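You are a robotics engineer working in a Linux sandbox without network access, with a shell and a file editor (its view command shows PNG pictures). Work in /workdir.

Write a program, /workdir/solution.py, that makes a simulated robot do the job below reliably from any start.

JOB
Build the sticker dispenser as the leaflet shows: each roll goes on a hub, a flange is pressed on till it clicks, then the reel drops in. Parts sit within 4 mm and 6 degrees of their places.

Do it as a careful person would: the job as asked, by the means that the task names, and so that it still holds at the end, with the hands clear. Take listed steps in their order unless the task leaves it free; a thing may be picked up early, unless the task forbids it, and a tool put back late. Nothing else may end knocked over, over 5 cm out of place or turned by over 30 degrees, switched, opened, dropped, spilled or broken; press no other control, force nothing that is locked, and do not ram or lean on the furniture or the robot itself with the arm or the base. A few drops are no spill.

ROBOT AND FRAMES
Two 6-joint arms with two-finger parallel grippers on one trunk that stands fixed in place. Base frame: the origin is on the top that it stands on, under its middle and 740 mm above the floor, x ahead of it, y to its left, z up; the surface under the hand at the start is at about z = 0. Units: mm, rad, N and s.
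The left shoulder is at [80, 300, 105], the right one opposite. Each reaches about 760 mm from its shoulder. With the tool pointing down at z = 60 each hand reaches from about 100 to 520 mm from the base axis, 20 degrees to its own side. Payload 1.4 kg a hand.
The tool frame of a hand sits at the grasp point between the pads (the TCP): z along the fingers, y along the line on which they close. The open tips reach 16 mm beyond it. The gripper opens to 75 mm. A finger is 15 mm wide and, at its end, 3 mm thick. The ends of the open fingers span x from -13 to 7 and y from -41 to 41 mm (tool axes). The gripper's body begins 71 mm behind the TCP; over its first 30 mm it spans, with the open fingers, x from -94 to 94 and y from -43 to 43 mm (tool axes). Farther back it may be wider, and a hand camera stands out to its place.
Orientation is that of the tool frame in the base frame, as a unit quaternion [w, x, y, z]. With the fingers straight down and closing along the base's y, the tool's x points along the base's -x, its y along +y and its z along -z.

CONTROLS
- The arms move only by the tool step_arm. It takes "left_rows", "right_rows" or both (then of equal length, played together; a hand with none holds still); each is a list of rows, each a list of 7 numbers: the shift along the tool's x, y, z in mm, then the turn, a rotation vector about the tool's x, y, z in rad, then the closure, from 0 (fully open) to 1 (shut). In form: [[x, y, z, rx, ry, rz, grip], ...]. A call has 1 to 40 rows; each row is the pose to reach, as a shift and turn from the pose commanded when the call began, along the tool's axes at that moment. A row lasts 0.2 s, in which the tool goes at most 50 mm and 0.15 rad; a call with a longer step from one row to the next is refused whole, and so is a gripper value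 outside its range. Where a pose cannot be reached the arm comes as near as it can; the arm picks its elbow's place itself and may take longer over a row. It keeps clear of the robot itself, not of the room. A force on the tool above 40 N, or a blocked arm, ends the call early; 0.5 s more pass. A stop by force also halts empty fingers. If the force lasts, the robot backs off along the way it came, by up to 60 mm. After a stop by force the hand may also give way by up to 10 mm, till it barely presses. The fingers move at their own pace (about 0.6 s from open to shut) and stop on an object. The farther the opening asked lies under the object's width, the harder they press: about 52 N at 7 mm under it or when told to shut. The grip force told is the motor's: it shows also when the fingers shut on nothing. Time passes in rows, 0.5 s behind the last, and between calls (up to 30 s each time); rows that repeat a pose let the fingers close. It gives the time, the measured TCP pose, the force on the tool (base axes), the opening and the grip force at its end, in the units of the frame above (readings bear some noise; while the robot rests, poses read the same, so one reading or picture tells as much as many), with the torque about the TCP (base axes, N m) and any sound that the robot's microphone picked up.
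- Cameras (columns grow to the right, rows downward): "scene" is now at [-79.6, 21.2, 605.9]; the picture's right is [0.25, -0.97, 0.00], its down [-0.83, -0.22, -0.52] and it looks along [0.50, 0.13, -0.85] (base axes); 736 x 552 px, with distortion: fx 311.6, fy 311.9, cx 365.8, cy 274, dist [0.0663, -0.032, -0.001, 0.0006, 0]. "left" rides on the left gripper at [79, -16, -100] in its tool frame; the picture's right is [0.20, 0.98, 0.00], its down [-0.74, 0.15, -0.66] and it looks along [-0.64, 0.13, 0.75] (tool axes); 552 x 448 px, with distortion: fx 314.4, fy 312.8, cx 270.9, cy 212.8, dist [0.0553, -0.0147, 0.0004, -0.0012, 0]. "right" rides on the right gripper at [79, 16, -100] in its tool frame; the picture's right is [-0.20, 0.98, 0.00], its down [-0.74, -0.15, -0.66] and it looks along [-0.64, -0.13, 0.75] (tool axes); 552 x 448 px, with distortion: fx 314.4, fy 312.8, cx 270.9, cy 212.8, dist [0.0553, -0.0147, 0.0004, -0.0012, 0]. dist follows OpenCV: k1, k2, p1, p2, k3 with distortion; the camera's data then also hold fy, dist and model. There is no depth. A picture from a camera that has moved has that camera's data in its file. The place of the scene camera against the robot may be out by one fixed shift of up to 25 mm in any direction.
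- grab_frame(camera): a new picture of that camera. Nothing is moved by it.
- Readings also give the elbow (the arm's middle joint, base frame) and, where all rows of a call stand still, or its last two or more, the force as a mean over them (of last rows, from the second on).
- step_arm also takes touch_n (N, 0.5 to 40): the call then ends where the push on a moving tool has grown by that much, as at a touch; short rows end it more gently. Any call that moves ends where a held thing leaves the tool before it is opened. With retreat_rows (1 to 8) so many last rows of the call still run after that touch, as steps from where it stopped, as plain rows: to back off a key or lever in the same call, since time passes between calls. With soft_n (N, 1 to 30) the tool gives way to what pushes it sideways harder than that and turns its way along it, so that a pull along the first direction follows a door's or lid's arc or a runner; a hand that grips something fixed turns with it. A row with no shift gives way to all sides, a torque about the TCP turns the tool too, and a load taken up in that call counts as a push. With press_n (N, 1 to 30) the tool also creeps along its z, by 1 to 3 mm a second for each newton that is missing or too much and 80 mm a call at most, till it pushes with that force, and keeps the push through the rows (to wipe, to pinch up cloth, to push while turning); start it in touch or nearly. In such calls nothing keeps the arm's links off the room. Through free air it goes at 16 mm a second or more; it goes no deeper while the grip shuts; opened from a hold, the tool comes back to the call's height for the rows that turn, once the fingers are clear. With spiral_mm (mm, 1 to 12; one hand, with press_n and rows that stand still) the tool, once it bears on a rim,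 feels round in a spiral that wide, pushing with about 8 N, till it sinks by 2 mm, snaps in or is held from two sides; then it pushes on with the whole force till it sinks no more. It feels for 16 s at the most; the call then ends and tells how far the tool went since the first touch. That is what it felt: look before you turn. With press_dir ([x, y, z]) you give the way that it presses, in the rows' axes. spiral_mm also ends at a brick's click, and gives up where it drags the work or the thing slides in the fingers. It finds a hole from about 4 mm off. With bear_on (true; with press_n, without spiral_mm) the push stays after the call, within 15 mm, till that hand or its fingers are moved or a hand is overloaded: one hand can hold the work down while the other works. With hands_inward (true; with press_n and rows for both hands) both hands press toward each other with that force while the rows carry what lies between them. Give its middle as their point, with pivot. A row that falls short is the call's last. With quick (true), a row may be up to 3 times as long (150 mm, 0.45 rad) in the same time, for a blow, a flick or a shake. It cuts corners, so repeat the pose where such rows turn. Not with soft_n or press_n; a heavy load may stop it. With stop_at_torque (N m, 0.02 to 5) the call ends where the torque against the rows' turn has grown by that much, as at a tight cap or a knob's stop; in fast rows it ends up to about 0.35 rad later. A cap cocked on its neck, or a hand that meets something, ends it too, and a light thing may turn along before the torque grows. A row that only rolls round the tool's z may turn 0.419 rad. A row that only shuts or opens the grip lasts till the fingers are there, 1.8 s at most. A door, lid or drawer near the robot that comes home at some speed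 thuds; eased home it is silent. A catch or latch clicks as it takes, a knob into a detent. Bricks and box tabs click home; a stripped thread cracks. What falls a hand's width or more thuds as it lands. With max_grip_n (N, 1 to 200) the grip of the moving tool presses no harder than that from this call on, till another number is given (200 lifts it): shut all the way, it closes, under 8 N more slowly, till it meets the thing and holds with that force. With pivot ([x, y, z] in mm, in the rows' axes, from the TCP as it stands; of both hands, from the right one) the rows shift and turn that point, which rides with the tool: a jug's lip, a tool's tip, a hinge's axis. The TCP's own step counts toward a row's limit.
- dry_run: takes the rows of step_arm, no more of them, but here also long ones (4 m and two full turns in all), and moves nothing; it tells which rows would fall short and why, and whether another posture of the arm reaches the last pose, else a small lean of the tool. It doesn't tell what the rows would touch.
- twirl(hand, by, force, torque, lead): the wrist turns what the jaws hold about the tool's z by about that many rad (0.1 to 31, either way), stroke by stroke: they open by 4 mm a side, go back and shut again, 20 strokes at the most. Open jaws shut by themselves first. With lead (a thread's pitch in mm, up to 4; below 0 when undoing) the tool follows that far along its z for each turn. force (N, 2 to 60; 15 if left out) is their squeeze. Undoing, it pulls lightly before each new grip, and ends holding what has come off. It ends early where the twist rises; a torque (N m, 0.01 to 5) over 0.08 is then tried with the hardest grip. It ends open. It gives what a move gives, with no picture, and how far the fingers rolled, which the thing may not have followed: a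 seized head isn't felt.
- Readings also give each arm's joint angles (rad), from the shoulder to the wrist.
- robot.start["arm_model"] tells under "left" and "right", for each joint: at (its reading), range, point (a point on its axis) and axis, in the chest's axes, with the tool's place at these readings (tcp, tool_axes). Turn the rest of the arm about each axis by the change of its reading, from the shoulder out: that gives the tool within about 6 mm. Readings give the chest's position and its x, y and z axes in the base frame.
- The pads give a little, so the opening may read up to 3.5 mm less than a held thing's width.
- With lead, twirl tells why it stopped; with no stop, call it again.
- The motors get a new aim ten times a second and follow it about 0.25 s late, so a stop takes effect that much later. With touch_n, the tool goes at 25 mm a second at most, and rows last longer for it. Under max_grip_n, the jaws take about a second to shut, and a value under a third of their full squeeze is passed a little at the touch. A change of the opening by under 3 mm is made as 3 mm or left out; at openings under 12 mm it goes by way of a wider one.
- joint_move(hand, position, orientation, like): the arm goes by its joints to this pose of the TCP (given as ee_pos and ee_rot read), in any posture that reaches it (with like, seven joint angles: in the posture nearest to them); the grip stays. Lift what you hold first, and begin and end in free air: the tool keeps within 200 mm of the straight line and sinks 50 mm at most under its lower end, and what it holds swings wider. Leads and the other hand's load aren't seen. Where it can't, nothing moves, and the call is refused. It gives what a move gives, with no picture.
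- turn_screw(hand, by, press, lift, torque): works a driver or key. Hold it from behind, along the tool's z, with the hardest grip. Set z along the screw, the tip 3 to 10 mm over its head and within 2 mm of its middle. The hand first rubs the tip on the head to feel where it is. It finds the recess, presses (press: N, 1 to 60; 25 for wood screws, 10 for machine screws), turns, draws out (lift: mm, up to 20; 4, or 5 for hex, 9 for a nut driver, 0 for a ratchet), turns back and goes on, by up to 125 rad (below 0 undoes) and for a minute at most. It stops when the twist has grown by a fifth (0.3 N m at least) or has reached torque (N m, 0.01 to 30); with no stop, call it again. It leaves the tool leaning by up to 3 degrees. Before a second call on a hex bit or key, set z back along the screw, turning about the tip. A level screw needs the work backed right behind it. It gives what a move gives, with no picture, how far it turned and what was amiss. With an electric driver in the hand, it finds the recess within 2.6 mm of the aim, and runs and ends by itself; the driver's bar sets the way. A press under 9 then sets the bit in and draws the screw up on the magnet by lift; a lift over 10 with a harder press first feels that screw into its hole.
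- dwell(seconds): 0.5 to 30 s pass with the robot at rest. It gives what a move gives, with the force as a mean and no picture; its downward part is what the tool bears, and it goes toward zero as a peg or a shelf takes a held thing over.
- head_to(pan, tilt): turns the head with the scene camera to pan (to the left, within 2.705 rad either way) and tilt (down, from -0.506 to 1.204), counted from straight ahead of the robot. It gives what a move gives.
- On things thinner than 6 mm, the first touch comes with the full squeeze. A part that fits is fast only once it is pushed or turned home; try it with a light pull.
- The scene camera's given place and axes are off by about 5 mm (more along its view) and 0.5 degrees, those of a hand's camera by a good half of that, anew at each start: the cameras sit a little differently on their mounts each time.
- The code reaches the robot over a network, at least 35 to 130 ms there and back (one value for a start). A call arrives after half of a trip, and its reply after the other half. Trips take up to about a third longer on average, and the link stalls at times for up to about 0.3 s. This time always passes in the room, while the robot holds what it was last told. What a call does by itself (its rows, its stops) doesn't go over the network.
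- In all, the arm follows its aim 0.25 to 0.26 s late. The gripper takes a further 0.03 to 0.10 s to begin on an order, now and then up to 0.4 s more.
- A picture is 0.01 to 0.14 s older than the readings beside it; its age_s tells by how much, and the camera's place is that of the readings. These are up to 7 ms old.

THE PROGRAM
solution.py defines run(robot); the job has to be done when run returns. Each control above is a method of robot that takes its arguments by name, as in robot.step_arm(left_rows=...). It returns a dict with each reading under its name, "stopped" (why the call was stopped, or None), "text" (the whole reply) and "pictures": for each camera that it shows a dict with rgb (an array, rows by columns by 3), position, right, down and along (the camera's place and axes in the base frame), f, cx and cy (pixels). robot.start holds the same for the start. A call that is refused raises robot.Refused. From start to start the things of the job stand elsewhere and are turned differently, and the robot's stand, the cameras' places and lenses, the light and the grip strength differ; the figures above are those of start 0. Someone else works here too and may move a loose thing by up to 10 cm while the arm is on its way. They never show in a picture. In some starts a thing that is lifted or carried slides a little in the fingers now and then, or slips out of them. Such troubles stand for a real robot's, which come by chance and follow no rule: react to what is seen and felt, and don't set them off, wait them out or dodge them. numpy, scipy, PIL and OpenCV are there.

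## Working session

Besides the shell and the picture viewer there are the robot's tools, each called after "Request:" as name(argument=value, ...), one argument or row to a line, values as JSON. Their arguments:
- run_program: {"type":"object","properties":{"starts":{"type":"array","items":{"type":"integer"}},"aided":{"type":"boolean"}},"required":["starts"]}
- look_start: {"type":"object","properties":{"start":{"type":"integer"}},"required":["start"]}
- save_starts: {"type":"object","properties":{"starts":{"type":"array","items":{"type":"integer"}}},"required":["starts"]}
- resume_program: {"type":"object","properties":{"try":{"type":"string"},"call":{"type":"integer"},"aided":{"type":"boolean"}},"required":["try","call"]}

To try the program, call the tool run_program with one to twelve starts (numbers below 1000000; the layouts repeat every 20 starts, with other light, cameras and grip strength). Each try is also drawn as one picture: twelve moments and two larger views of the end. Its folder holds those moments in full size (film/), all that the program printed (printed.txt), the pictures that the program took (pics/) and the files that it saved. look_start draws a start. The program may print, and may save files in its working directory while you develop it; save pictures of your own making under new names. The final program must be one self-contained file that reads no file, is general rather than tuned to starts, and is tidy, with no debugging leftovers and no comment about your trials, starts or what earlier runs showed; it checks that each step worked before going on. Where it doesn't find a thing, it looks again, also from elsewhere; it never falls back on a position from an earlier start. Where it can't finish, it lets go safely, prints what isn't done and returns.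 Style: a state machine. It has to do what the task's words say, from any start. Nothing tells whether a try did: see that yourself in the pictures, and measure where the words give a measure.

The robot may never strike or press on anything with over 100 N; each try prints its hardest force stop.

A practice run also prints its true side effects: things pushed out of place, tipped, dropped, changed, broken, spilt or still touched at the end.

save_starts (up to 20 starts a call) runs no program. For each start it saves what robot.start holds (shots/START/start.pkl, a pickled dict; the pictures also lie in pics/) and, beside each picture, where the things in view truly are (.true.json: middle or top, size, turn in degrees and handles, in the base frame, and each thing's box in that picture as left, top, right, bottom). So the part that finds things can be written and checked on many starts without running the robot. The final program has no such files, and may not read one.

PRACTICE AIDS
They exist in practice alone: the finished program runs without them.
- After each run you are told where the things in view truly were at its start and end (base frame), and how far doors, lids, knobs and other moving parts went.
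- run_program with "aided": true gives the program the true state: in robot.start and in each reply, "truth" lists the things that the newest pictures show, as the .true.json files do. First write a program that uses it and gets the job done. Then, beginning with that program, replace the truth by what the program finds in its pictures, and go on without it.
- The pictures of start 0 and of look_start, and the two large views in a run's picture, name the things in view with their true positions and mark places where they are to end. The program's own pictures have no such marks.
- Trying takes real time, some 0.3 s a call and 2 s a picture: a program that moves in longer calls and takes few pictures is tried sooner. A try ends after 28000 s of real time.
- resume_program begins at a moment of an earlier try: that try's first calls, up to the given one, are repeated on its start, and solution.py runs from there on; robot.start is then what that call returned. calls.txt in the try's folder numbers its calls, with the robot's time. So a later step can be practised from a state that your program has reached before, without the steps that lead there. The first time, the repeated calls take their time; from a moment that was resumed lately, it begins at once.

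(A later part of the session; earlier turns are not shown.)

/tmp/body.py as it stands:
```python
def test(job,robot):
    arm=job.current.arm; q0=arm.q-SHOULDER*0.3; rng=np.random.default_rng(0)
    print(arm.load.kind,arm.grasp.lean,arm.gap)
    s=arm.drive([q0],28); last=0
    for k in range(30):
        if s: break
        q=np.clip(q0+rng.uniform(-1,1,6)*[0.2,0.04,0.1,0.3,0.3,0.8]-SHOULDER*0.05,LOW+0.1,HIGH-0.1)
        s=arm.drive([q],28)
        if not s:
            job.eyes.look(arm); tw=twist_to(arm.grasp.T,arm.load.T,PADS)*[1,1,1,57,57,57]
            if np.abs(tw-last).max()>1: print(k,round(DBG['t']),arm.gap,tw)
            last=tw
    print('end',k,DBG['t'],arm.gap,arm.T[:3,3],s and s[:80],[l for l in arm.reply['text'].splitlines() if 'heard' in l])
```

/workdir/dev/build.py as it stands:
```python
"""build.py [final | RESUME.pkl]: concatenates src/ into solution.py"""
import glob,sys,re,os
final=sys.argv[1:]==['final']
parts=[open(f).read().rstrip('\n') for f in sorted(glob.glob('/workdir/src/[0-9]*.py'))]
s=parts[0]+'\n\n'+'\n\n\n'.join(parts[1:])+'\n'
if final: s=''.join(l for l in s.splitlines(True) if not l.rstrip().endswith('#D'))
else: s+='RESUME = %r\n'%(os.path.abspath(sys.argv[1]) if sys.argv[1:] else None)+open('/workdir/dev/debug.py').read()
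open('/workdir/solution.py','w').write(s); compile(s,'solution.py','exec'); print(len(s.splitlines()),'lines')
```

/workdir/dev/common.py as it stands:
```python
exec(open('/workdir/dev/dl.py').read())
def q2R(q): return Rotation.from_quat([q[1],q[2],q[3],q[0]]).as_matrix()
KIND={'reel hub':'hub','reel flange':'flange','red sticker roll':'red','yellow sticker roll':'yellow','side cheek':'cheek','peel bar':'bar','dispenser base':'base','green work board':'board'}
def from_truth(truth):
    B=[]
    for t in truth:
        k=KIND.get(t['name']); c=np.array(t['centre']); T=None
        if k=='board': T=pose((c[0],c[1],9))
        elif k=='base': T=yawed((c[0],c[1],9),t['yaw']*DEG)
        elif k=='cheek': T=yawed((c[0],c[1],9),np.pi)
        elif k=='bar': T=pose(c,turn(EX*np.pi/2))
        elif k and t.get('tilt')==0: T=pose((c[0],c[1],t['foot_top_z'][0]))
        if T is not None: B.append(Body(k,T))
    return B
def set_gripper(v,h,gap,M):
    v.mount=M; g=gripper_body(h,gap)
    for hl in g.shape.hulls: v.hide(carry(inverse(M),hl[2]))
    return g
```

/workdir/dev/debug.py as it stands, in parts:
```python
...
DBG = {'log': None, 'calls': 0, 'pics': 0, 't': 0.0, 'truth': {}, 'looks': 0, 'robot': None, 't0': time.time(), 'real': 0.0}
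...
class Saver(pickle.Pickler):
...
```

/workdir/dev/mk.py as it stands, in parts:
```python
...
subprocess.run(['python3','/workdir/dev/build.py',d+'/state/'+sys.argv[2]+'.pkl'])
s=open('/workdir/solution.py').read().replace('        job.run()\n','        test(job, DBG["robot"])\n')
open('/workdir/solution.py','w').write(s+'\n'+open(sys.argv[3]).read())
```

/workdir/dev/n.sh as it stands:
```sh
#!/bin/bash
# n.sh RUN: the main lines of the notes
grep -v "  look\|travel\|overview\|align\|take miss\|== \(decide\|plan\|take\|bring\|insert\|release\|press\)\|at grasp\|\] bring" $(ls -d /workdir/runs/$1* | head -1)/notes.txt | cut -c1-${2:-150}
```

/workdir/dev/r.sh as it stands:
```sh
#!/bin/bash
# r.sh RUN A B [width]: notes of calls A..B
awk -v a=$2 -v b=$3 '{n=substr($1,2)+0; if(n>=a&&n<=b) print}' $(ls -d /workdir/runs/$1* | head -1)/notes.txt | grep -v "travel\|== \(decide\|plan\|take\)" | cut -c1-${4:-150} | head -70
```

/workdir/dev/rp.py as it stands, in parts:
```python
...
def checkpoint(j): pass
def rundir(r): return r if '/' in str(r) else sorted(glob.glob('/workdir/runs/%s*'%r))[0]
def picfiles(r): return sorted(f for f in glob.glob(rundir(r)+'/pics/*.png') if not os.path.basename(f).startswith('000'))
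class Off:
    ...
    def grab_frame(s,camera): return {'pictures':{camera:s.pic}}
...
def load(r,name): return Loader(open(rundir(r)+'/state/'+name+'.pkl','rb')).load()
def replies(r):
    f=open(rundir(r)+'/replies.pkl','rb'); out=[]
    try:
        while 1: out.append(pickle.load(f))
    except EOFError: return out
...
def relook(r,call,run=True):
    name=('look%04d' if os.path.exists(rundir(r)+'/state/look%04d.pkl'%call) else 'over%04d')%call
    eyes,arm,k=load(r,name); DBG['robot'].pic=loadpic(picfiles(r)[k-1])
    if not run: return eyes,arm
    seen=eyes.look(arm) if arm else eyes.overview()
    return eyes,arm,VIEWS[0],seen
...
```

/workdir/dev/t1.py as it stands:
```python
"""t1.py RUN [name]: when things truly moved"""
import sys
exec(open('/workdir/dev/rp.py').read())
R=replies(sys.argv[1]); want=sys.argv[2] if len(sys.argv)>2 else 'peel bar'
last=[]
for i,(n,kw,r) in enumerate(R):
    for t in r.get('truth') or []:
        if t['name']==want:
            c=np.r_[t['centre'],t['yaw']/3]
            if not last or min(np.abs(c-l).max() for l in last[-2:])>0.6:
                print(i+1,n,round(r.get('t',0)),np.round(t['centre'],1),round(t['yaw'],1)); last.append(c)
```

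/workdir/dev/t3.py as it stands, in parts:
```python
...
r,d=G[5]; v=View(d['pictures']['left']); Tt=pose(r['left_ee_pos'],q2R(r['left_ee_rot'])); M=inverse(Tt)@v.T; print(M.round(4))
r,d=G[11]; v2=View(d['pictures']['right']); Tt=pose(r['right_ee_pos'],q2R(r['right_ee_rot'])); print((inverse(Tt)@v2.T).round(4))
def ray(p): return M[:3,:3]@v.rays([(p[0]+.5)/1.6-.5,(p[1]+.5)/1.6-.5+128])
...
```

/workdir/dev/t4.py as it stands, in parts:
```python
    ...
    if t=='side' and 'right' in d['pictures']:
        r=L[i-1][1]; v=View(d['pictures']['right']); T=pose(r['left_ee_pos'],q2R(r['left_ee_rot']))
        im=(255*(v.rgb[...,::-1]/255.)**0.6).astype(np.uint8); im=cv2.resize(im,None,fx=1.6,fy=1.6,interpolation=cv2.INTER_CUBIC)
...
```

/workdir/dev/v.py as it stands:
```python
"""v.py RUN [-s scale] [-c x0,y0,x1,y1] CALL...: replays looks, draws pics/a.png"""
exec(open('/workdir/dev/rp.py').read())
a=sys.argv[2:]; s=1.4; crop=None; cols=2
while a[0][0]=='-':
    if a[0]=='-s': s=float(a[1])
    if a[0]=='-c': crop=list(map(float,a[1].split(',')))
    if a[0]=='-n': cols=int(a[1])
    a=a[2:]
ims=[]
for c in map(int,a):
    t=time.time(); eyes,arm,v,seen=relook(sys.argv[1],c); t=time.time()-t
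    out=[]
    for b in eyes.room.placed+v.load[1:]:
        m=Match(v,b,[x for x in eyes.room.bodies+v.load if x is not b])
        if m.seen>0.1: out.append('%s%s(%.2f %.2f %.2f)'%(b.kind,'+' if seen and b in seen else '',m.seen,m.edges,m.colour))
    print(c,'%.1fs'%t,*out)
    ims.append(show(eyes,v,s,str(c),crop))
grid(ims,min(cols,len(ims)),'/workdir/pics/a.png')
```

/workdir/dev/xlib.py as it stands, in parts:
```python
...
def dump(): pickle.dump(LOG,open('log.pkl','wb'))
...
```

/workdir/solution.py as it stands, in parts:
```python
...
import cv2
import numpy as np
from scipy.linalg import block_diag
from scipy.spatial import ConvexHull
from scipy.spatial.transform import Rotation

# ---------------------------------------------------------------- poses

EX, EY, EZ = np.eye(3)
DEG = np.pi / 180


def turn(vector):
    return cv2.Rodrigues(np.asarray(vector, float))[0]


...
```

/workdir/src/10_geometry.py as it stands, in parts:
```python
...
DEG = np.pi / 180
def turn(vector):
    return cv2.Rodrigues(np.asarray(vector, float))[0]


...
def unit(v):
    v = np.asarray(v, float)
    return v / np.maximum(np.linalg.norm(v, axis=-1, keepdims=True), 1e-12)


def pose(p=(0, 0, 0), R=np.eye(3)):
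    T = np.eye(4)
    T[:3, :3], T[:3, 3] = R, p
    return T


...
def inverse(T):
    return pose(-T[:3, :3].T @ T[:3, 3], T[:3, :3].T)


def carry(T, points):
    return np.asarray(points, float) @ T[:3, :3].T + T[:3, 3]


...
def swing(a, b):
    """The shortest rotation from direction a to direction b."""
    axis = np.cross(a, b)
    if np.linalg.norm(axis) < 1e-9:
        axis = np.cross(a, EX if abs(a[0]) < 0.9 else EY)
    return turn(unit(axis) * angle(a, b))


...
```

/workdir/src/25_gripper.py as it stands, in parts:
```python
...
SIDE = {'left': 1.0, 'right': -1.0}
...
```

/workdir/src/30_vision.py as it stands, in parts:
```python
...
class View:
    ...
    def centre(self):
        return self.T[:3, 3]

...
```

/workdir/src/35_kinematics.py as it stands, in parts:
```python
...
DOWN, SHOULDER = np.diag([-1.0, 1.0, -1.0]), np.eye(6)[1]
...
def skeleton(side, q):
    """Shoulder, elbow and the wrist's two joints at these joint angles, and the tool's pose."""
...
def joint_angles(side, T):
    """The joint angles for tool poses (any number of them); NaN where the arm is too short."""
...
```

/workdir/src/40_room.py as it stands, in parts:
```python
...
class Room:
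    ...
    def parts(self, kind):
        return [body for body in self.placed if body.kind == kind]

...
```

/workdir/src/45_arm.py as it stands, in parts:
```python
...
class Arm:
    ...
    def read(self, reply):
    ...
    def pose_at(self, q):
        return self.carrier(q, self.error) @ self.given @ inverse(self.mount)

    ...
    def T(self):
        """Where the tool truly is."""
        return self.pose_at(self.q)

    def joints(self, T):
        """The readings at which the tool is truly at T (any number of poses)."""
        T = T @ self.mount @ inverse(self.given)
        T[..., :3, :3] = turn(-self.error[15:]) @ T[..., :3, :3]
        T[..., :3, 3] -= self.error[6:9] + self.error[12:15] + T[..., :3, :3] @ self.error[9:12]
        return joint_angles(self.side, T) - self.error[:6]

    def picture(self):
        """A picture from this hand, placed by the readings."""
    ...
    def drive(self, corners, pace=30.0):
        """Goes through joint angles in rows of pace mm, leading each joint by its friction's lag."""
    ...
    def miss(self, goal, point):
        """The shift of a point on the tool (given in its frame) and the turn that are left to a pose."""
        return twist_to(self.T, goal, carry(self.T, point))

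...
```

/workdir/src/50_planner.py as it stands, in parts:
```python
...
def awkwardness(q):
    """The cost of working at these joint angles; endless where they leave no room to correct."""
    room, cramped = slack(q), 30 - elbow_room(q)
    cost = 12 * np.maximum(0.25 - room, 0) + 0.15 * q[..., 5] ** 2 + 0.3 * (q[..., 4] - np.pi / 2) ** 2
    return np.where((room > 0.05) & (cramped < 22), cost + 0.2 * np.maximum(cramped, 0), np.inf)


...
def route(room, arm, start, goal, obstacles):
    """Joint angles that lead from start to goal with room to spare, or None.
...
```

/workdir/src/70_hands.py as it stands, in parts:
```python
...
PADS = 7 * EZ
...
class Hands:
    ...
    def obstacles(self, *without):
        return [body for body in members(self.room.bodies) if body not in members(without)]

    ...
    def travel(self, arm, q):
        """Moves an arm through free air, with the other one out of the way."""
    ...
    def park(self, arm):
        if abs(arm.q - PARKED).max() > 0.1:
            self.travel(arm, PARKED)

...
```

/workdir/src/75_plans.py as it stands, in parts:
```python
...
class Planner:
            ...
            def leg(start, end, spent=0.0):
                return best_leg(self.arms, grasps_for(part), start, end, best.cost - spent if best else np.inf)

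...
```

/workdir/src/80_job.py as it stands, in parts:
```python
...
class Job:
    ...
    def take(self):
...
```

```bash
cd /workdir && cat > /tmp/a.py <<'EOF'
exec(open('/workdir/dev/rp.py').read())
R=replies('026_start36')
eyes,arm,view,seen=relook('026_start36',154)
base=eyes.room.parts('base')[0]
off=base.centre-np.array([375,-220,52.]); print('model-true',off)
j=load('026_start36','job_take0149'); G=j.current.leg.take.T
for c in (154,155,156,157,158,159):
    r=R[c-1][2]; arm.read(r)
    t=next(t for t in r['truth'] if t['name']=='peel bar')
    c0=np.array(t['centre'])+off; yaw=t['yaw']*DEG
    tilt=np.arcsin((t['centre'][2]-23)/70)
    d=-np.array([np.cos(yaw)*np.cos(tilt),np.sin(yaw)*np.cos(tilt),np.sin(tilt)])
    end=c0+97*d
    print(c,'end',end.round(1),'tool',carry(inverse(arm.T),end).round(1),'dir',(d@arm.T[:3,:3]).round(2),'to goal',arm.miss(G,PADS)[:3].round(1),arm.force, arm.gap)
print(t)
EOF
python3 /tmp/a.py; ls runs/026_start36/film; sed -n 150,158p runs/026_start36/calls.txt | cut -c1-150
```

```text
model-true [-3.3  1.4 -0.6]
00_0s.png
01_50s.png
02_80s.png
03_139s.png
04_208s.png
05_290s.png
06_411s.png
07_501s.png
08_548s.png
09_588s.png
10_617s.png
11_656s.png
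150 257.3 s step_arm
151 265.2 s step_arm
152 265.3 s grab_frame
153 266.9 s step_arm
154 267.1 s grab_frame
155 269.2 s step_arm
156 271.8 s step_arm
157 273.3 s step_arm
158 276.9 s dwellTraceback (most recent call last):
  File "/tmp/a.py", line 8, in <module>
    r=R[c-1][2]; arm.read(r)
                 ~~~~~~~~^^^
  File "/workdir/src/45_arm.py", line 34, in read
    q = np.array(reply[self.name + '_joint angles'])[[0, 1, 3, 4, 5, 6]]
                 ~~~~~^^^^^^^^^^^^^^^^^^^^^^^^^^^^^
KeyError: 'left_joint angles'
```

```bash
cd /workdir && sed -i 's/(154,155,156/(153,155,156/' /tmp/a.py && python3 /tmp/a.py
```

```text
model-true [-3.3  1.4 -0.6]
153 end [ 250.7 -121.6   22.4] tool [-81.1  64.  -38.5] dir [ 0.1 -1.   0.2] to goal [ 15.5   4.5 -14. ] [-0.6  0.7  0. ] 73.7
155 end [ 256.1 -121.7   20.1] tool [-82.   64.  -41.3] dir [ 0.2 -0.9  0.4] to goal [  7.6   3.5 -10.4] [-4.9  5.7  3.6] 73.3
156 end [ 256.1 -122.    19.3] tool [-81.9  64.5 -41.9] dir [ 0.2 -0.9  0.4] to goal [ 6.2  4.1 -9. ] [-5.4  0.5  4.9] 73.3
157 end [ 256.  -122.1   19. ] tool [-82.   64.4 -41.7] dir [ 0.1 -0.9  0.4] to goal [ 6.2  4.5 -9.1] [-5.5  7.5  4.2] 73.3
158 end [ 257.6 -122.7   18.6] tool [-81.7  65.4 -40.7] dir [ 0.1 -0.9  0.4] to goal [ 5.9  4.2 -9.1] [-5.2  5.2  4.4] 73.3
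159 end [ 257.6 -121.7   18.6] tool [-81.6  64.4 -40.5] dir [ 0.1 -0.9  0.4] to goal [ 5.9  4.2 -9.1] [-4.7  4.   4.8] 73.3
{'name': 'peel bar', 'centre': [241.0, -217.0, 33.0], 'size': [200.0, 16.0, 16.0], 'yaw': -102.0, 'tilt': 14, 'foot_top_z': [10.0, 57.0]}
```

```bash
cd /workdir && dev/n.sh 026_start33 170 | sed -n '36,75p'; python3 dev/t1.py 026_start33 'reel hub' | tail -32 | cut -c1-70
```

```text
[151 263s] seated 0.89 [2.3 1.5 2.4]
[152 265s] press 9 None 1.2 [1.2 2.  9.1] [-0.5 -0.2 -0.3] [0.  0.1 0.1]
[153 267s] press 16 None 1.57 [ 0.2 -0.6 14.1] [ 0.4  0.1 -0.4] [ 0.  -0.2 -0. ]
[154 268s] press 21 None 0.64 [ 2.8  1.8 21.4] [0.8 0.  0.9] [ 0.1 -0.1 -0.1]
[155 269s] REPLY step_arm None heard: snap
[155 269s] press 25 None 0.26 [ 1.2  1.  22.1] [0.6 1.3 0.4] [ 0.3 -0.2  0.1]
[159 276s] == verify (280/412)
[159 276s] left flange False False true [-185.   -40.    73.5] err [-0.3  0.1 -0.8]
[160 276s] PLAN the yellow reel | hub [335.3 -89.4  55. ] left lean 54 cost 8.82 to [ 395.  -270.5   73.8] base
[171 299s] gap 53.4 54 21.1
[192 326s] entered 0 17.44 of 24 [ 1.  -0.9 -0.4] spot [-0.1  0.4  0. ] off [-0.7  0.9  0. ]
[193 329s] seated -0.27 [ 4.7 -8.7  0.7]
[196 332s] == verify (365/507)
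[198 337s] left hub True True [0.8 0.2] true [-46.   18.   64.5] err [ 0.3  0.2 -0.6]
[199 337s] workplaces [43.9 43.4]
[199 337s] PLAN the hub for the red roll | hub [ 394.8 -477.6   28.1] right lean 108 cost 20.07 to [ 315.3 -559.6   43.8] board
[207 360s] TROUBLE the right hand does not get to its place
[207 360s] == recover (390/538)
[213 370s] PLAN the hub for the red roll | hub [ 396.5 -477.    28. ] right lean 108 cost 21.72 to [ 315.3 -559.6   43.8] board
[220 384s] TROUBLE the right hand does not get to its place
[220 384s] == recover (421/573)
[226 394s] PLAN the hub for the red roll | hub [ 397.3 -477.5   28. ] right lean 108 cost 21.69 to [ 315.3 -559.6   43.8] board
[231 406s] TROUBLE the right hand does not get to its place
[231 406s] == recover (448/604)
[237 416s] PLAN the hub for the red roll | hub [ 396.7 -478.    28.1] right lean 108 cost 21.59 to [ 315.3 -559.6   43.8] board
[246 431s] TROUBLE the right hand does not get to its place
[246 431s] == recover (482/642)
[252 441s] PLAN the hub for the red roll | hub [ 395.3 -479.6   27.9] right lean 108 cost 22.9 to [ 315.3 -559.6   43.8] board
[257 453s] TROUBLE the right hand does not get to its place
[257 453s] == recover (509/671)
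[263 464s] PLAN the hub for the red roll | hub [ 394.5 -480.2   28.2] right lean 108 cost 23.84 to [ 315.3 -559.6   43.8] board
[268 470s] PLAN the hub for the red roll | hub [ 393.6 -482.3   27.9] right lean 108 cost 21.34 to [ 315.3 -559.6   43.8] board
[273 480s] TROUBLE the right hand does not get to its place
[273 480s] == recover (543/709)
[279 489s] PLAN the hub for the red roll | hub [ 393.6 -482.2   28. ] right lean 108 cost 21.97 to [ 315.3 -559.6   43.8] board
[288 503s] TROUBLE the right hand does not get to its place
[288 503s] == recover (571/741)
[294 513s] PLAN the hub for the red roll | hub [ 393.1 -482.8   28.1] right lean 108 cost 22.63 to [ 315.3 -559.6   43.8] board
[301 526s] TROUBLE the right hand does not get to its place
[301 526s] == recover (597/769)
205 step_arm 355 [ 394. -473.   28.] 34.0
207 step_arm 360 [ 394. -474.   28.] 35.0
208 dwell 364 [ 393. -224.   74.] 0.0
218 step_arm 379 [ 393. -474.   28.] 36.0
220 step_arm 384 [ 394. -474.   28.] 36.0
221 dwell 387 [ 393. -224.   74.] 0.0
222 step_arm 388 [ 393. -474.   28.] 37.0
233 step_arm 411 [ 393. -475.   28.] 39.0
234 step_arm 413 [ 393. -224.   74.] 0.0
240 step_arm 422 [ 392. -475.   28.] 39.0
242 step_arm 424 [ 392. -476.   28.] 41.0
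243 grab_frame 0 [ 393. -224.   74.] 0.0
248 step_arm 436 [ 392. -476.   28.] 43.0
249 step_arm 439 [ 391. -476.   28.] 44.0
250 step_arm 441 [ 393. -224.   74.] 0.0
255 step_arm 448 [ 391. -477.   28.] 44.0
259 step_arm 459 [ 391. -477.   28.] 46.0
260 step_arm 461 [ 393. -224.   74.] 0.0
266 step_arm 470 [ 390. -478.   28.] 48.0
271 step_arm 476 [ 390. -479.   28.] 49.0
272 step_arm 478 [ 393. -224.   74.] 0.0
299 step_arm 522 [ 391. -477.   28.] 44.0
300 step_arm 524 [ 392. -476.   28.] 42.0
301 step_arm 526 [ 393. -224.   74.] 0.0
303 step_arm 531 [ 392. -476.   28.] 44.0
315 dwell 553 [ 394. -224.   74.] 0.0
317 step_arm 556 [ 387. -478.   52.] 43.0
318 step_arm 559 [ 101. -607.  235.] 36.0
319 grab_frame 0 [ 394. -224.   74.] 0.0
320 head_to 562 [ 101. -608.  236.] 37.0
326 step_arm 572 [ 135. -851.   19.] 25.0
327 grab_frame 0 [ 394. -224.   74.] 0.0
```

```bash
cd /workdir && python3 dev/t1.py 026_start33 'reel hub' | grep -v " -58\.\| -90\.\|-224" | head -14 | cut -c1-70; dev/n.sh 026_start33 150 | grep "PLAN" | head -8;  dev/r.sh 026_start33 199 208 150; dev/r.sh 026_start33 303 320 120
```

```text
1 step_arm 10 [ 380. -434.   53.] -38.0
18 step_arm 49 [ 391. -474.   28.] 37.0
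91 step_arm 171 [380. -57.  53.] -98.0
91 step_arm 171 [ 391. -474.   28.] 37.0
92 step_arm 173 [380. -57.  77.] -98.0
94 step_arm 175 [336. -84. 101.] -97.0
94 step_arm 175 [ 391. -474.   28.] 37.0
96 step_arm 178 [334. -85.  69.] -97.0
98 step_arm 180 [335. -85.  68.] -97.0
98 step_arm 180 [ 391. -474.   28.] 37.0
100 step_arm 182 [335. -86.  59.] -97.0
102 step_arm 184 [335. -85.  55.] -97.0
102 step_arm 184 [ 391. -474.   28.] 37.0
125 step_arm 226 [336. -85.  55.] -97.0
[17 45s] PLAN cheek 1 | cheek [ 443.5 -473.6   48.5] right lean -24 cost 5.53 to [ 376.3 -187.    15. ] base
[41 77s] PLAN cheek 2 | cheek [440.6 -72.9  48.6] left lean -36 cost 12.15 to [270.2 -34.6   9. ] board
[61 113s] PLAN cheek 2 | cheek [269.8 -33.1  48.8] right lean -12 cost 3.97 to [ 378.  -361.1   15.1] base
[86 156s] PLAN the hub for the yellow roll | hub [380.1 -61.9  53.2] right lean -12 cost 3.85 to [335.6 -89.2  11. ] board
[106 188s] PLAN the yellow roll | yellow [ 430.9 -634.5   24.7] right lean -24 cost 5.06 to [335.7 -89.1  33. ] hub
[109 195s] PLAN the yellow roll | yellow [ 432.8 -628.5   26.7] right lean -24 cost 4.85 to [335.7 -89.1  33. ] hub
[132 236s] PLAN the flange on the yellow roll | flange [276.2  55.8  15. ] right lean -12 cost 7.8 to [335.8 -89.1  77. ] hub
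[160 276s] PLAN the yellow reel | hub [335.3 -89.4  55. ] left lean 54 cost 8.82 to [ 395.  -270.5   73.8] base
[199 337s]   overview 74
[199 337s] workplaces [43.9 43.4]
[199 337s] PLAN the hub for the red roll | hub [ 394.8 -477.6   28.1] right lean 108 cost 20.07 to [ 315.3 -559.6   43.8] board
[202 352s]   look 75 r [-0.  -0.7  0.6] [-0.  -0.3 -0. ] h
[202 352s] take miss 36.0 [ 0.5 -3.2  2.8] [-0.3  0.3 -0. ]
[204 353s]   look 76 r [-0.2 -0.5  0.6] [ 0.  -0.2 -0.1] h hub[ 1.6  0.5 -0.2]
[204 353s] take miss 22 [ 0.3  0.5 -1.6] [ 1.7 -1.4  2.7]
[207 360s] TROUBLE the right hand does not get to its place
[207 360s] == recover (390/538)
[306 536s]   overview 107
[307 536s]   overview 108
[307 536s] PLAN the hub for the red roll | hub [ 393.1 -482.7   28.1] right lean 108 cost 23.33 to [ 315.3 -559.6   43.8
[309 540s]   look 109 r [-0.7 -0.9  0.1] [-0.1 -0.1 -0.1] h hub[2.  2.8 0. ]
[309 540s] take miss 36.0 [-1.2  3.9 -2.3] [ 0.8 -0.9 -5. ]
[311 543s]   look 110 r [ 0.1  0.1 -0.4] [ 0.1 -0.  -0. ] h
[311 543s] take miss 22 [ 0.7 -1.7  0.4] [-0.1  0.  -0. ]
[314 549s] TROUBLE the right hand does not get to its place
[314 549s] == recover (623/799)
[319 559s]   overview 111 LOST hub
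[319 559s] == search hub? (635/813)
```

```bash
cd /workdir && awk '{n=substr($1,2)+0; if(n>=13&&n<=24) print}' runs/026_start33/notes.txt | cut -c1-140; cat > /tmp/a.py <<'EOF'
exec(open('/workdir/dev/rp.py').read())
R=replies('026_start33')
for c in range(14,21):
    n,kw,r=R[c-1]
    print(c,n,list(kw),len(list(kw.values())[0]) if n=='step_arm' else '',r.get('left_ee_pos'),r.get('right_ee_pos'),[(t['centre'],t.get('tilt')) for t in r.get('truth',[]) if t['name']=='reel hub'])
EOF
python3 /tmp/a.py; python3 dev/v.py 026_start33 -s 1.2 202 204
```

```text
[14 41s]   look 4 r [  1.3 -18.2   8.6] [-2.1 -6.  -2. ] cyh yellow*[-0.5 -0.1  1.2] hub[-0.6  0.8  0. ]
[14 41s] travel right 1
[16 45s]   look 5 r [-1.6  0.1 -1.3] [-0.3 -0.3 -0.1] bch
[16 45s] == decide (30/91)
[17 45s]   overview 6
[17 45s] == plan (31/93)
[17 45s] PLAN cheek 1 | cheek [ 443.5 -473.6   48.5] right lean -24 cost 5.53 to [ 376.3 -187.    15. ] base
[17 45s] == take (31/94)
[17 45s] travel right 2
[19 49s]   look 7 r [-1.   0.8 -3.5] [ 0.2 -0.2  0.1] cy yellow[-6.5  1.1  3. ]
[19 49s] take miss 36.0 [1.8 0.2 2.9] [-0.4 -0.2  0.2]
[21 53s] at grasp [ 0.5 -0.4 -0.3]
[22 54s] gap 9.3 10 54.5
[24 56s]   look 8 r [-0.1  0.5 -0.9] [ 0.  -0.2  0.2] ch cheek[ 0.1  0.1 -0.7]
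[24 56s] == bring (42/109)
[24 56s] travel right 3
14 grab_frame ['camera']  None None [([380.0, -58.0, 53.0], 0), ([380.0, -434.0, 53.0], 0)]
15 step_arm ['right_rows'] 6 [121.7, 569.9, 233.3] [293.0, -259.5, 139.1] [([380.0, -58.0, 53.0], 0), ([380.0, -434.0, 53.0], 0)]
16 grab_frame ['camera']  None None [([380.0, -58.0, 53.0], 0), ([380.0, -434.0, 53.0], 0)]
17 grab_frame ['camera']  None None [([380.0, -58.0, 53.0], 0), ([380.0, -434.0, 53.0], 0)]
18 step_arm ['right_rows'] 9 [121.7, 569.9, 233.2] [436.2, -447.1, 99.0] [([380.0, -58.0, 53.0], 0), ([391.0, -474.0, 28.0], 111)]
19 grab_frame ['camera']  None None [([380.0, -58.0, 53.0], 0), ([391.0, -474.0, 28.0], 111)]
20 step_arm ['right_rows'] 5 [121.7, 569.8, 233.2] [436.7, -458.7, 71.2] [([380.0, -58.0, 53.0], 0), ([391.0, -474.0, 28.0], 111)]
202 0.4s hub+(0.86 0.37 0.95)
204 0.3s hub+(0.85 0.38 0.91)
```

View /workdir/pics/a.png

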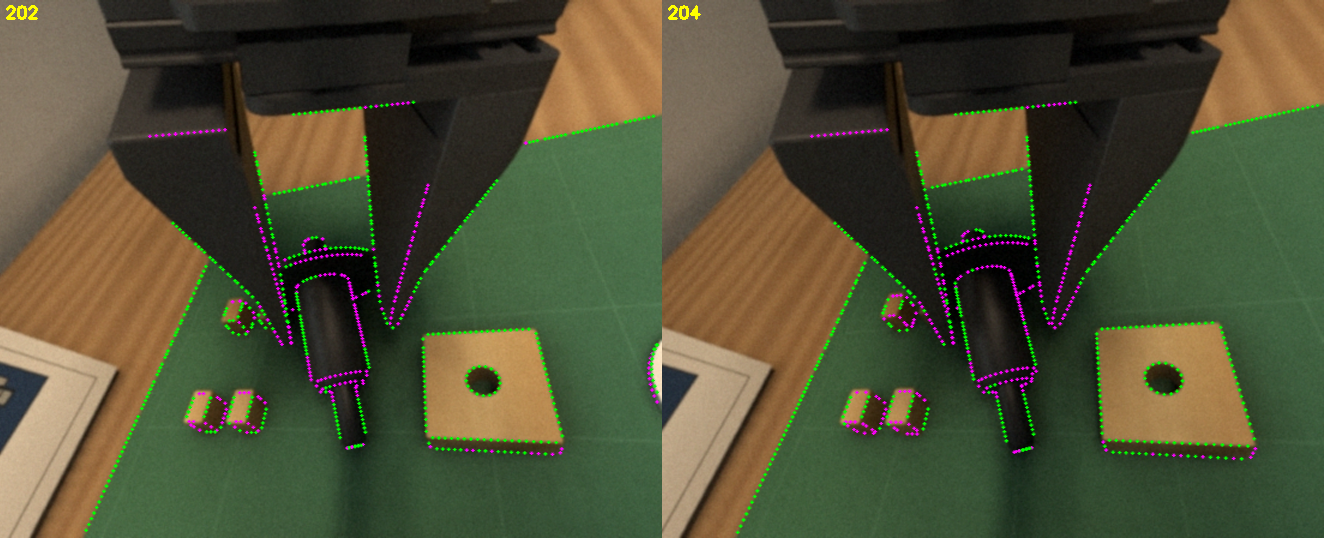

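```bash
cd /workdir && cat > /tmp/a.py <<'EOF'
exec(open('/workdir/dev/rp.py').read())
R=replies('026_start33')
def disc(T,hubT,gap):
    a=np.linspace(0,2*np.pi,200); P=np.vstack([np.c_[29*np.cos(a),29*np.sin(a),0*a+z] for z in (19,22)])
    L=carry(inverse(T)@hubT,P)
    out=[]
    for s in (1,-1):
        m=(s*L[:,1]>gap/2); 
        if m.any():
            Q=L[m]; k=(Q[:,0]*0.7-Q[:,2]*0.7).argmax(); out.append(Q[k].round(1))
    return out
for lk,cs in ((204,(205,206,207)),(311,(312,313,314))):
    eyes,arm,view,seen=relook('026_start33',lk)
    hub=seen[0]
    for c in cs:
        arm.read(R[c-1][2]); print(c,disc(arm.T,hub.T,arm.gap),arm.gap,arm.force)
eyes,arm,view,seen=relook('026_start33',19)
j=load('026_start33','job_take0017')
hub=min(j.room.parts('hub'),key=lambda b:b.centre[1]); print(hub.centre)
top=carry(hub.T,(0,0,88)); print('top in tool at hover',carry(inverse(arm.T),top))
rows=R[17][1]['right_rows']; a=j.arms[1]; T0=skeleton(-1,a.aim)[1]
for r in rows:
    q=joint_angles(-1,T0@pose(r[:3],turn(np.array(r[3:6])))); print(carry(inverse(arm.pose_at(q)),top).round(), round(75*(1-r[6])))
eyes,arm,view,seen=relook('026_start33',165)
base=eyes.room.parts('base')[0]; off=base.centre-np.array([375,-270,52.])
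for c in (166,167,168):
    arm.read(R[c-1][2]); print(c,carry(inverse(arm.T),np.array([254,-173,23])+off).round(1),arm.gap,arm.force)
EOF
python3 /tmp/a.py
```

```text
205 [array([-25.2,  17.7,  -5.8]), array([-25.1, -18. ,  -7.2])] 34.6 [-2.3  1.9  5.8]
206 [array([-26.6,  18. ,  -8.6]), array([-26.4, -17.7,  -9.7])] 34.9 [-4.4  0.1  8.3]
207 [array([-27.6,  17.5, -10.7]), array([-27.6, -17.5, -11.3])] 34.9 [-3.5  0.9  7.5]
312 [array([-24.9,  21.9,  -8.5]), array([-25.7, -22.3,  -6.1])] 43.5 [-2.3 -0.4  5.4]
313 [array([-24.6,  21.6,  -8.5]), array([-25. , -22. ,  -6.8])] 43.2 [-0.8 -2.   8.9]
314 [array([-25. ,  21.8,  -8.4]), array([-25.5, -21.8,  -6.7])] 43.2 [-3.  -1.8  7.5]
[ 383.1 -438.    53. ]
top in tool at hover [ 21.3 -58.4  -3.3]
[-147.  -29.   94.] 30
[-112.  -31.   96.] 30
[-78. -35.  94.] 30
[-45. -40.  86.] 30
[-14. -46.  72.] 30
[ 14. -53.  55.] 30
[ 39. -61.  33.] 30
[ 30. -59.  14.] 30
[ 22. -59.  -5.] 30
166 [-77.4  65.5 -51.5] 74.2 [-2.4  0.   0.9]
167 [-78.2  64.6 -52.4] 73.9 [-4.1  4.5  4.2]
168 [-81.3  63.1 -56.6] 74.2 [-1.3  1.1  1.7]
```

```bash
cd /workdir && cat > dev/t2.py <<'EOF'
"""t2.py RUN...: things that truly moved while no hand held them"""
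import sys
exec(open('/workdir/dev/rp.py').read())
for run in sorted(sum([glob.glob('/workdir/runs/%s*'%a) for a in sys.argv[1:]],[])):
    if not os.path.exists(run+'/replies.pkl'): continue
    R=replies(run); prev=None; pr=None; quiet=0
    for i,(n,kw,r) in enumerate(R):
        if not r.get('truth') or 'left_ee_pos' not in r: continue
        if prev:
            for t in r['truth']:
                same=[p for p in prev if p['name']==t['name']]
                if len(same)!=len([p for p in r['truth'] if p['name']==t['name']]): continue
                d=[np.linalg.norm(np.subtract(p['centre'],t['centre'])) for p in same]
                p=same[int(np.argmin(d))]
                if min(d)>4:
                    near=lambda rr,c:min(np.linalg.norm(np.subtract(rr[h+'_ee_pos'],c)) for h in SIDE)
                    if near(pr,p['centre'])>62 and i>quiet:
                        print(os.path.basename(run),i+1,t['name'],p['centre'],p.get('tilt'),'->',t['centre'],t.get('tilt'),'hand',round(near(pr,p['centre'])),round(near(r,p['centre']))); quiet=i+6
        prev,pr=r['truth'],r
EOF
python3 dev/t2.py 01 02 | cut -c1-150 | head -60
```

```text
011_start18 83 side cheek [394.0, 92.0, 55.0] 0 -> [400.0, -79.0, 117.0] 4 hand 346 178
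011_start3 28 side cheek [440.0, 430.0, 49.0] 0 -> [358.0, 306.0, 96.0] 3 hand 406 167
011_start3 49 side cheek [361.0, 303.0, 55.0] 0 -> [419.0, 140.0, 106.0] 3 hand 156 190
011_start3 130 reel hub [335.0, 45.0, 55.0] 0 -> [275.0, -60.0, 53.0] 7 hand 397 136
011_start3 160 reel hub [335.0, 45.0, 55.0] 0 -> [118.0, 544.0, 210.0] 65 hand 141 598
011_start9 97 reel flange [222.0, -239.0, 6.0] 0 -> [330.0, -53.0, 147.0] 4 hand 419 266
011_start9 133 reel hub [341.0, 284.0, 53.0] 0 -> [451.0, 419.0, 53.0] 2 hand 351 175
011_start9 183 reel hub [341.0, 284.0, 53.0] 0 -> [123.0, 548.0, 201.0] 66 hand 186 406
013_start1 261 reel hub [356.0, 54.0, 74.0] 90 -> [345.0, 166.0, 163.0] 94 hand 264 148
013_start10 59 side cheek [260.0, 13.0, 55.0] 0 -> [432.0, 34.0, 113.0] 4 hand 299 193
013_start10 159 reel hub [323.0, 253.0, 53.0] 0 -> [390.0, 13.0, 144.0] 86 hand 463 265
013_start10 253 reel hub [395.0, 12.0, 74.0] 90 -> [296.0, 5.0, 163.0] 93 hand 281 135
013_start13 28 side cheek [440.0, -70.0, 49.0] 0 -> [373.0, -183.0, 105.0] 3 hand 392 154
013_start13 73 side cheek [375.0, -183.0, 55.0] 0 -> [371.0, -357.0, 103.0] 3 hand 171 182
013_start13 211 reel hub [393.0, -223.0, 74.0] 90 -> [333.0, -81.0, 104.0] 5 hand 202 143
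013_start13 265 reel flange [393.0, -195.0, 74.0] 90 -> [332.0, -87.0, 144.0] 4 hand 279 134
013_start13 306 reel hub [393.0, -223.0, 74.0] 90 -> [392.0, -220.0, 91.0] 58 hand 142 393
013_start13 331 reel hub [176.0, -593.0, 33.0] 79 -> [175.0, -588.0, 52.0] 76 hand 67 79
013_start13 365 reel hub [191.0, -594.0, 36.0] 69 -> [187.0, -584.0, 45.0] 65 hand 78 89
013_start13 372 reel hub [287.0, -436.0, 44.0] 72 -> [284.0, -431.0, 45.0] 70 hand 62 68
013_start13 381 reel hub [285.0, -422.0, 45.0] 68 -> [280.0, -415.0, 46.0] 65 hand 62 71
013_start13 388 reel hub [283.0, -415.0, 45.0] 67 -> [278.0, -407.0, 46.0] 63 hand 62 73
013_start13 396 red sticker roll [275.0, -401.0, 45.0] 62 -> [268.0, -390.0, 48.0] 58 hand 63 78
013_start13 404 reel hub [267.0, -392.0, 46.0] 60 -> [267.0, -393.0, 68.0] 59 hand 66 82
013_start15 28 side cheek [390.0, -120.0, 49.0] 0 -> [260.0, 47.0, 129.0] 8 hand 399 239
013_start15 75 side cheek [260.0, 45.0, 55.0] 0 -> [430.0, 57.0, 116.0] 3 hand 234 191
013_start15 271 reel hub [298.0, 65.0, 74.0] 90 -> [393.0, 73.0, 135.0] 85 hand 136 118
013_start18 308 reel hub [413.0, 53.0, 74.0] 90 -> [294.0, 899.0, -50.0] 58 hand 225 228
013_start2 33 side cheek [390.0, -20.0, 49.0] 0 -> [322.0, -132.0, 101.0] 3 hand 405 151
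013_start2 97 side cheek [325.0, -133.0, 55.0] 0 -> [324.0, -307.0, 98.0] 3 hand 212 186
013_start2 332 reel hub [343.0, -173.0, 74.0] 90 -> [337.0, -270.0, 127.0] 91 hand 248 115
017_start21 150 reel flange [88.0, -125.0, 6.0] 0 -> [332.0, -55.0, 147.0] 4 hand 507 300
017_start21 253 reel flange [357.0, 26.0, 74.0] 90 -> [328.0, 316.0, 133.0] 4 hand 317 302
017_start21 286 reel hub [357.0, 54.0, 74.0] 90 -> [343.0, 173.0, 163.0] 94 hand 265 154
017_start24 35 side cheek [440.0, 430.0, 49.0] 0 -> [371.0, 317.0, 99.0] 3 hand 403 149
017_start24 95 side cheek [375.0, 317.0, 55.0] 0 -> [374.0, 145.0, 108.0] 4 hand 135 189
017_start24 142 reel flange [129.0, 463.0, 6.0] 0 -> [332.0, 412.0, 142.0] 5 hand 515 255
017_start24 230 reel flange [393.0, 306.0, 74.0] 90 -> [333.0, 46.0, 144.0] 4 hand 312 278
017_start24 260 reel hub [393.0, 278.0, 74.0] 90 -> [387.0, 180.0, 167.0] 95 hand 242 149
017_start25 156 reel hub [335.0, 215.0, 55.0] 0 -> [380.0, 76.0, 135.0] 92 hand 370 168
017_start25 183 reel hub [392.0, 77.0, 74.0] 90 -> [326.0, -156.0, 112.0] 4 hand 153 245
017_start25 278 reel flange [392.0, 105.0, 74.0] 90 -> [270.0, -121.0, 60.0] 4 hand 292 255
017_start25 324 reel hub [392.0, 77.0, 74.0] 90 -> [384.0, -19.0, 162.0] 93 hand 246 142
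017_start28 54 reel hub [411.0, -145.0, 44.0] 72 -> [389.0, -147.0, 47.0] 38 hand 74 113
017_start28 185 yellow t-shirt [329.0, -528.0, 32.0] None -> [331.0, -535.0, 29.0] None hand 298 298
017_start30 50 side cheek [260.0, 12.0, 55.0] 0 -> [432.0, 36.0, 108.0] 4 hand 298 192
017_start30 135 yellow sticker roll [-919.0, -211.0, 492.0] 143 -> [58.0, 163.0, -714.0] 90 hand 1263 1260
017_start32 73 reel hub [188.0, -109.0, 27.0] 112 -> [279.0, -105.0, 109.0] 4 hand 425 136
017_start32 97 yellow sticker roll [301.0, -217.0, 30.0] 0 -> [354.0, -191.0, 30.0] 0 hand 448 45
017_start32 205 reel hub [291.0, 55.0, 74.0] 90 -> [283.0, 264.0, 94.0] 4 hand 219 214
017_start32 348 reel hub [291.0, 55.0, 74.0] 90 -> [291.0, 151.0, 125.0] 90 hand 220 115
017_start33 27 side cheek [440.0, -70.0, 49.0] 0 -> [369.0, -183.0, 101.0] 3 hand 393 155
017_start33 78 side cheek [375.0, -183.0, 55.0] 0 -> [373.0, -358.0, 105.0] 3 hand 170 183
017_start33 201 reel flange [255.0, -454.0, 15.0] 0 -> [263.0, -565.0, 54.0] 6 hand 379 101
017_start33 220 reel flange [255.0, -454.0, 15.0] 0 -> [335.0, -84.0, 148.0] 4 hand 85 389
017_start33 230 yellow sticker roll [335.0, -84.0, 54.0] 0 -> [340.0, -82.0, 54.0] 8 hand 62 61
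017_start33 313 reel flange [255.0, -454.0, 15.0] 0 -> [250.0, -570.0, 64.0] 7 hand 377 107
017_start33 578 reel hub [380.0, -433.0, 53.0] 0 -> [329.0, -90.0, 128.0] 4 hand 247 346
017_start33 690 reel hub [260.0, -141.0, 36.0] 95 -> [334.0, -82.0, 106.0] 4 hand 309 120
017_start34 138 reel flange [197.0, -219.0, 11.0] 11 -> [331.0, -55.0, 150.0] 4 hand 427 268
```

```bash
cd /workdir && cat dev/mk.py; cat > /tmp/b.py <<'EOF'
exec(open('/workdir/dev/rp.py').read())
R=replies('026_start33')
rows=R[17][1]['right_rows']
src='''
import numpy as np
from scipy.spatial.transform import Rotation as Ro
rows=%r
def P(r):
    T=np.eye(4); T[:3,3]=r[:3]; T[:3,:3]=Ro.from_rotvec(r[3:6]).as_matrix(); return T
def run(robot):
    last=np.eye(4)
    for r in rows:
        D=np.linalg.inv(last)@P(r); last=P(r)
        a=robot.step_arm(right_rows=[[*D[:3,3],*Ro.from_matrix(D[:3,:3]).as_rotvec(),r[6]]])
        b=robot.grab_frame(camera='right')
        print(a['right_ee_pos'],[(t['centre'],t.get('tilt')) for t in b['truth'] if t['name']=='reel hub'])
'''%rows
open('/workdir/solution.py','w').write(src)
EOF
python3 /tmp/b.py
```

```text
"""mk.py RUN STATE body.py: solution = library + a test body with job loaded from a state"""
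import subprocess,sys,glob
d=sorted(glob.glob('/workdir/runs/%s*'%sys.argv[1]))[0]
subprocess.run(['python3','/workdir/dev/build.py',d+'/state/'+sys.argv[2]+'.pkl'])
s=open('/workdir/solution.py').read().replace('        job.run()\n','        test(job, DBG["robot"])\n')
open('/workdir/solution.py','w').write(s+'\n'+open(sys.argv[3]).read())
```

Request:
resume_program(
  try="026_start33",
  call=17,
  aided=true,
)

```text
start 33: the program ran to its end; ended at 55 s after 18 calls; force stops 0; side effects: none; picture: runs/027_start33/film.png
truly, at the start (base frame, mm): dispenser base middle [375.0, -270.0, 52.0], turned -90.0 degrees; side cheek middle [440.0, -70.0, 49.0], turned 180.0 degrees; reel hub middle [380.0, -58.0, 53.0], turned -98.0 degrees; yellow sticker roll middle [427.0, -625.0, 27.0], turned -156.0 degrees; side cheek middle [440.0, -470.0, 49.0], turned 180.0 degrees; reel hub middle [380.0, -434.0, 53.0], turned -38.0 degrees; red sticker roll middle [438.0, 121.0, 21.0], turned 7.0 degrees; peel bar middle [254.0, -270.0, 23.0], turned -90.0 degrees; reel flange middle [277.0, 60.0, 15.0], turned 84.0 degrees; reel flange middle [255.0, -454.0, 15.0], turned -73.0 degrees; duster middle [282.0, 295.0, 20.0], its own corners [[341.0, 318.0, 1.0], [401.0, 263.0, 24.0], [206.0, 248.0, 1.0], [282.0, 395.0, 1.0]], 23% lying open; yellow t-shirt middle [329.0, -828.0, 32.0], its own corners (two of the hem, then the upper outer ends) [[325.0, -749.0, 1.0], [333.0, -821.0, 1.0], [231.0, -877.0, 1.0], [406.0, -773.0, 1.0]], the middle of its top edge [307.0, -912.0, 5.0], 20% lying open; green work board middle [355.0, -270.0, 12.0], turned -90.0 degrees
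truly, at the end (base frame, mm): dispenser base middle [375.0, -270.0, 52.0], turned -90.0 degrees; side cheek middle [440.0, -70.0, 49.0], turned 180.0 degrees; reel hub middle [380.0, -58.0, 53.0], turned -98.0 degrees; yellow sticker roll middle [427.0, -625.0, 27.0], turned -156.0 degrees; side cheek middle [440.0, -470.0, 49.0], turned 180.0 degrees; reel hub middle [391.0, -474.0, 28.0], turned 37.0 degrees; red sticker roll middle [438.0, 121.0, 21.0], turned 7.0 degrees; peel bar middle [254.0, -270.0, 23.0], turned -90.0 degrees; reel flange middle [277.0, 60.0, 15.0], turned 84.0 degrees; reel flange middle [255.0, -454.0, 15.0], turned -73.0 degrees; green work board middle [355.0, -270.0, 12.0], turned -90.0 degrees; sticker dispenser leaflet middle [620.0, -262.0, 133.0], turned -89.0 degrees; duster middle [282.0, 295.0, 20.0], its own corners [[341.0, 318.0, 1.0], [401.0, 263.0, 24.0], [206.0, 248.0, 1.0], [282.0, 395.0, 1.0]], 23% lying open; yellow t-shirt middle [329.0, -828.0, 32.0], its own corners (two of the hem, then the upper outer ends) [[325.0, -749.0, 1.0], [333.0, -821.0, 1.0], [231.0, -877.0, 1.0], [406.0, -773.0, 1.0]], the middle of its top edge [307.0, -912.0, 5.0], 20% lying open
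[316.9, -279.7, 147.1] [([380.0, -58.0, 53.0], 0), ([380.0, -434.0, 53.0], 0)]
[341.1, -301.8, 155.4] [([380.0, -58.0, 53.0], 0), ([380.0, -434.0, 53.0], 0)]
[364.3, -327.9, 159.6] [([380.0, -58.0, 53.0], 0), ([380.0, -434.0, 53.0], 0)]
[386.0, -355.1, 160.7] [([380.0, -58.0, 53.0], 0), ([380.0, -434.0, 53.0], 0)]
[406.0, -386.1, 158.8] [([380.0, -58.0, 53.0], 0), ([380.0, -434.0, 53.0], 0)]
[422.4, -418.1, 151.9] [([380.0, -58.0, 53.0], 0), ([380.0, -434.0, 53.0], 0)]
[435.0, -448.4, 143.9] [([380.0, -58.0, 53.0], 0), ([387.0, -459.0, 39.0], 117)]
[435.7, -449.0, 123.2] [([380.0, -58.0, 53.0], 0), ([391.0, -474.0, 28.0], 111)]
[435.9, -449.3, 99.8] [([380.0, -58.0, 53.0], 0), ([391.0, -474.0, 28.0], 111)]
```

```bash
cd /workdir && cat > /tmp/a.py <<'EOF'
exec(open('/workdir/dev/rp.py').read())
j=load('026_start33','job_take0017'); L,Rr=j.arms
rng=np.random.default_rng(0); res={}
for name,d in (('y',(0,1,0)),('-y',(0,-1,0)),('back',(-0.9,0.0,0.44))):
    best=(1e9,)
    for _ in range(6000):
        T=pose((rng.uniform(330,480),rng.uniform(20,160),rng.uniform(200,330)),turn(rng.normal(size=3)*0.8)@DOWN)
        ql=L.joints(T)
        if not awkwardness(ql)<3: continue
        c=carry(T,(-44,0,-40)); ray=-T[:3,:3]@unit(np.array(d,float)); eye=c-ray*240
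        for k in range(8):
            z=np.array([-0.45,-0.09,0.89]); Rt=swing(z,ray)@turn(z*k*np.pi/4)
            U=pose(eye-Rt@Rr.mount[:3,3],Rt); qr=Rr.joints(U); cost=awkwardness(ql)+awkwardness(qr)+np.abs(eye[1]+100)/100
            if cost<best[0] and U[2,3]>200 and U[1,3]<T[1,3]-60: best=(cost,ql,qr,T[:3,3],U[:3,3])
    print(name,best[0],best[3:]); res[name]=[b.tolist() for b in best[1:3]]
open('/tmp/body.py','w').write('''
def test(job,robot):
    L,R=job.arms
    for k,(ql,qr) in enumerate(%r):
        job.hands.park(R); job.hands.park(L)
        L.closure=0.0
        job.hands.travel(L,np.array(ql))
        R.closure=0.0
        R.drive(route(job.room,R,R.q,np.array(qr),job.hands.obstacles()),30)
        v=R.picture()
        Saver(open('g%%d.pkl'%%k,'wb')).dump((L.T,R.T@R.mount,DBG['pics']))
'''%list(res.values()))
EOF
python3 /tmp/a.py && python3 dev/mk.py 026_start33 job_take0017 /tmp/body.py
```

```text
y 1000000000.0 ()
-y 0.06711114199196873 (array([446.2,  87.6, 297.3]), array([349.3,  -2.3, 358.8]))
back 0.56004324822301 (array([351.5, 143.7, 253.6]), array([316.7,  10.3, 338.3]))
2566 lines
```

```bash
cd /workdir && sed -i 's/enumerate(\[\[\], /enumerate([/' solution.py && tail -12 solution.py | cut -c1-120
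```

```text
def test(job,robot):
    L,R=job.arms
    for k,(ql,qr) in enumerate([[[0.47283277550326164, -0.12832371107830634, 1.6664277304841606, 0.4057445182254419, 1.4
        job.hands.park(R); job.hands.park(L)
        L.closure=0.0
        job.hands.travel(L,np.array(ql))
        R.closure=0.0
        R.drive(route(job.room,R,R.q,np.array(qr),job.hands.obstacles()),30)
        v=R.picture()
        Saver(open('g%d.pkl'%k,'wb')).dump((L.T,R.T@R.mount,DBG['pics']))
```

Request:
resume_program(
  try="026_start33",
  call=17,
  aided=true,
)

```text
start 33: the program ran to its end; ended at 85 s after 9 calls; force stops 0; side effects: none; picture: runs/028_start33/film.png
truly, at the start (base frame, mm): dispenser base middle [375.0, -270.0, 52.0], turned -90.0 degrees; side cheek middle [440.0, -70.0, 49.0], turned 180.0 degrees; reel hub middle [380.0, -58.0, 53.0], turned -98.0 degrees; yellow sticker roll middle [427.0, -625.0, 27.0], turned -156.0 degrees; side cheek middle [440.0, -470.0, 49.0], turned 180.0 degrees; reel hub middle [380.0, -434.0, 53.0], turned -38.0 degrees; red sticker roll middle [438.0, 121.0, 21.0], turned 7.0 degrees; peel bar middle [254.0, -270.0, 23.0], turned -90.0 degrees; reel flange middle [277.0, 60.0, 15.0], turned 84.0 degrees; reel flange middle [255.0, -454.0, 15.0], turned -73.0 degrees; duster middle [282.0, 295.0, 20.0], its own corners [[341.0, 318.0, 1.0], [401.0, 263.0, 24.0], [206.0, 248.0, 1.0], [282.0, 395.0, 1.0]], 23% lying open; yellow t-shirt middle [329.0, -828.0, 32.0], its own corners (two of the hem, then the upper outer ends) [[325.0, -749.0, 1.0], [333.0, -821.0, 1.0], [231.0, -877.0, 1.0], [406.0, -773.0, 1.0]], the middle of its top edge [307.0, -912.0, 5.0], 20% lying open; green work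 board middle [355.0, -270.0, 12.0], turned -90.0 degrees
truly, at the end (base frame, mm): dispenser base middle [375.0, -270.0, 52.0], turned -90.0 degrees; side cheek middle [440.0, -70.0, 49.0], turned 180.0 degrees; reel hub middle [380.0, -58.0, 53.0], turned -98.0 degrees; yellow sticker roll middle [427.0, -625.0, 27.0], turned -156.0 degrees; side cheek middle [440.0, -470.0, 49.0], turned 180.0 degrees; reel hub middle [380.0, -434.0, 53.0], turned -38.0 degrees; red sticker roll middle [438.0, 121.0, 21.0], turned 7.0 degrees; peel bar middle [254.0, -270.0, 23.0], turned -90.0 degrees; reel flange middle [277.0, 60.0, 15.0], turned 84.0 degrees; reel flange middle [255.0, -454.0, 15.0], turned -73.0 degrees; duster middle [282.0, 295.0, 20.0], its own corners [[341.0, 318.0, 1.0], [401.0, 263.0, 24.0], [206.0, 248.0, 1.0], [282.0, 395.0, 1.0]], 23% lying open; green work board middle [355.0, -270.0, 12.0], turned -90.0 degrees
calls 26 t 84.5 real 21/22
```

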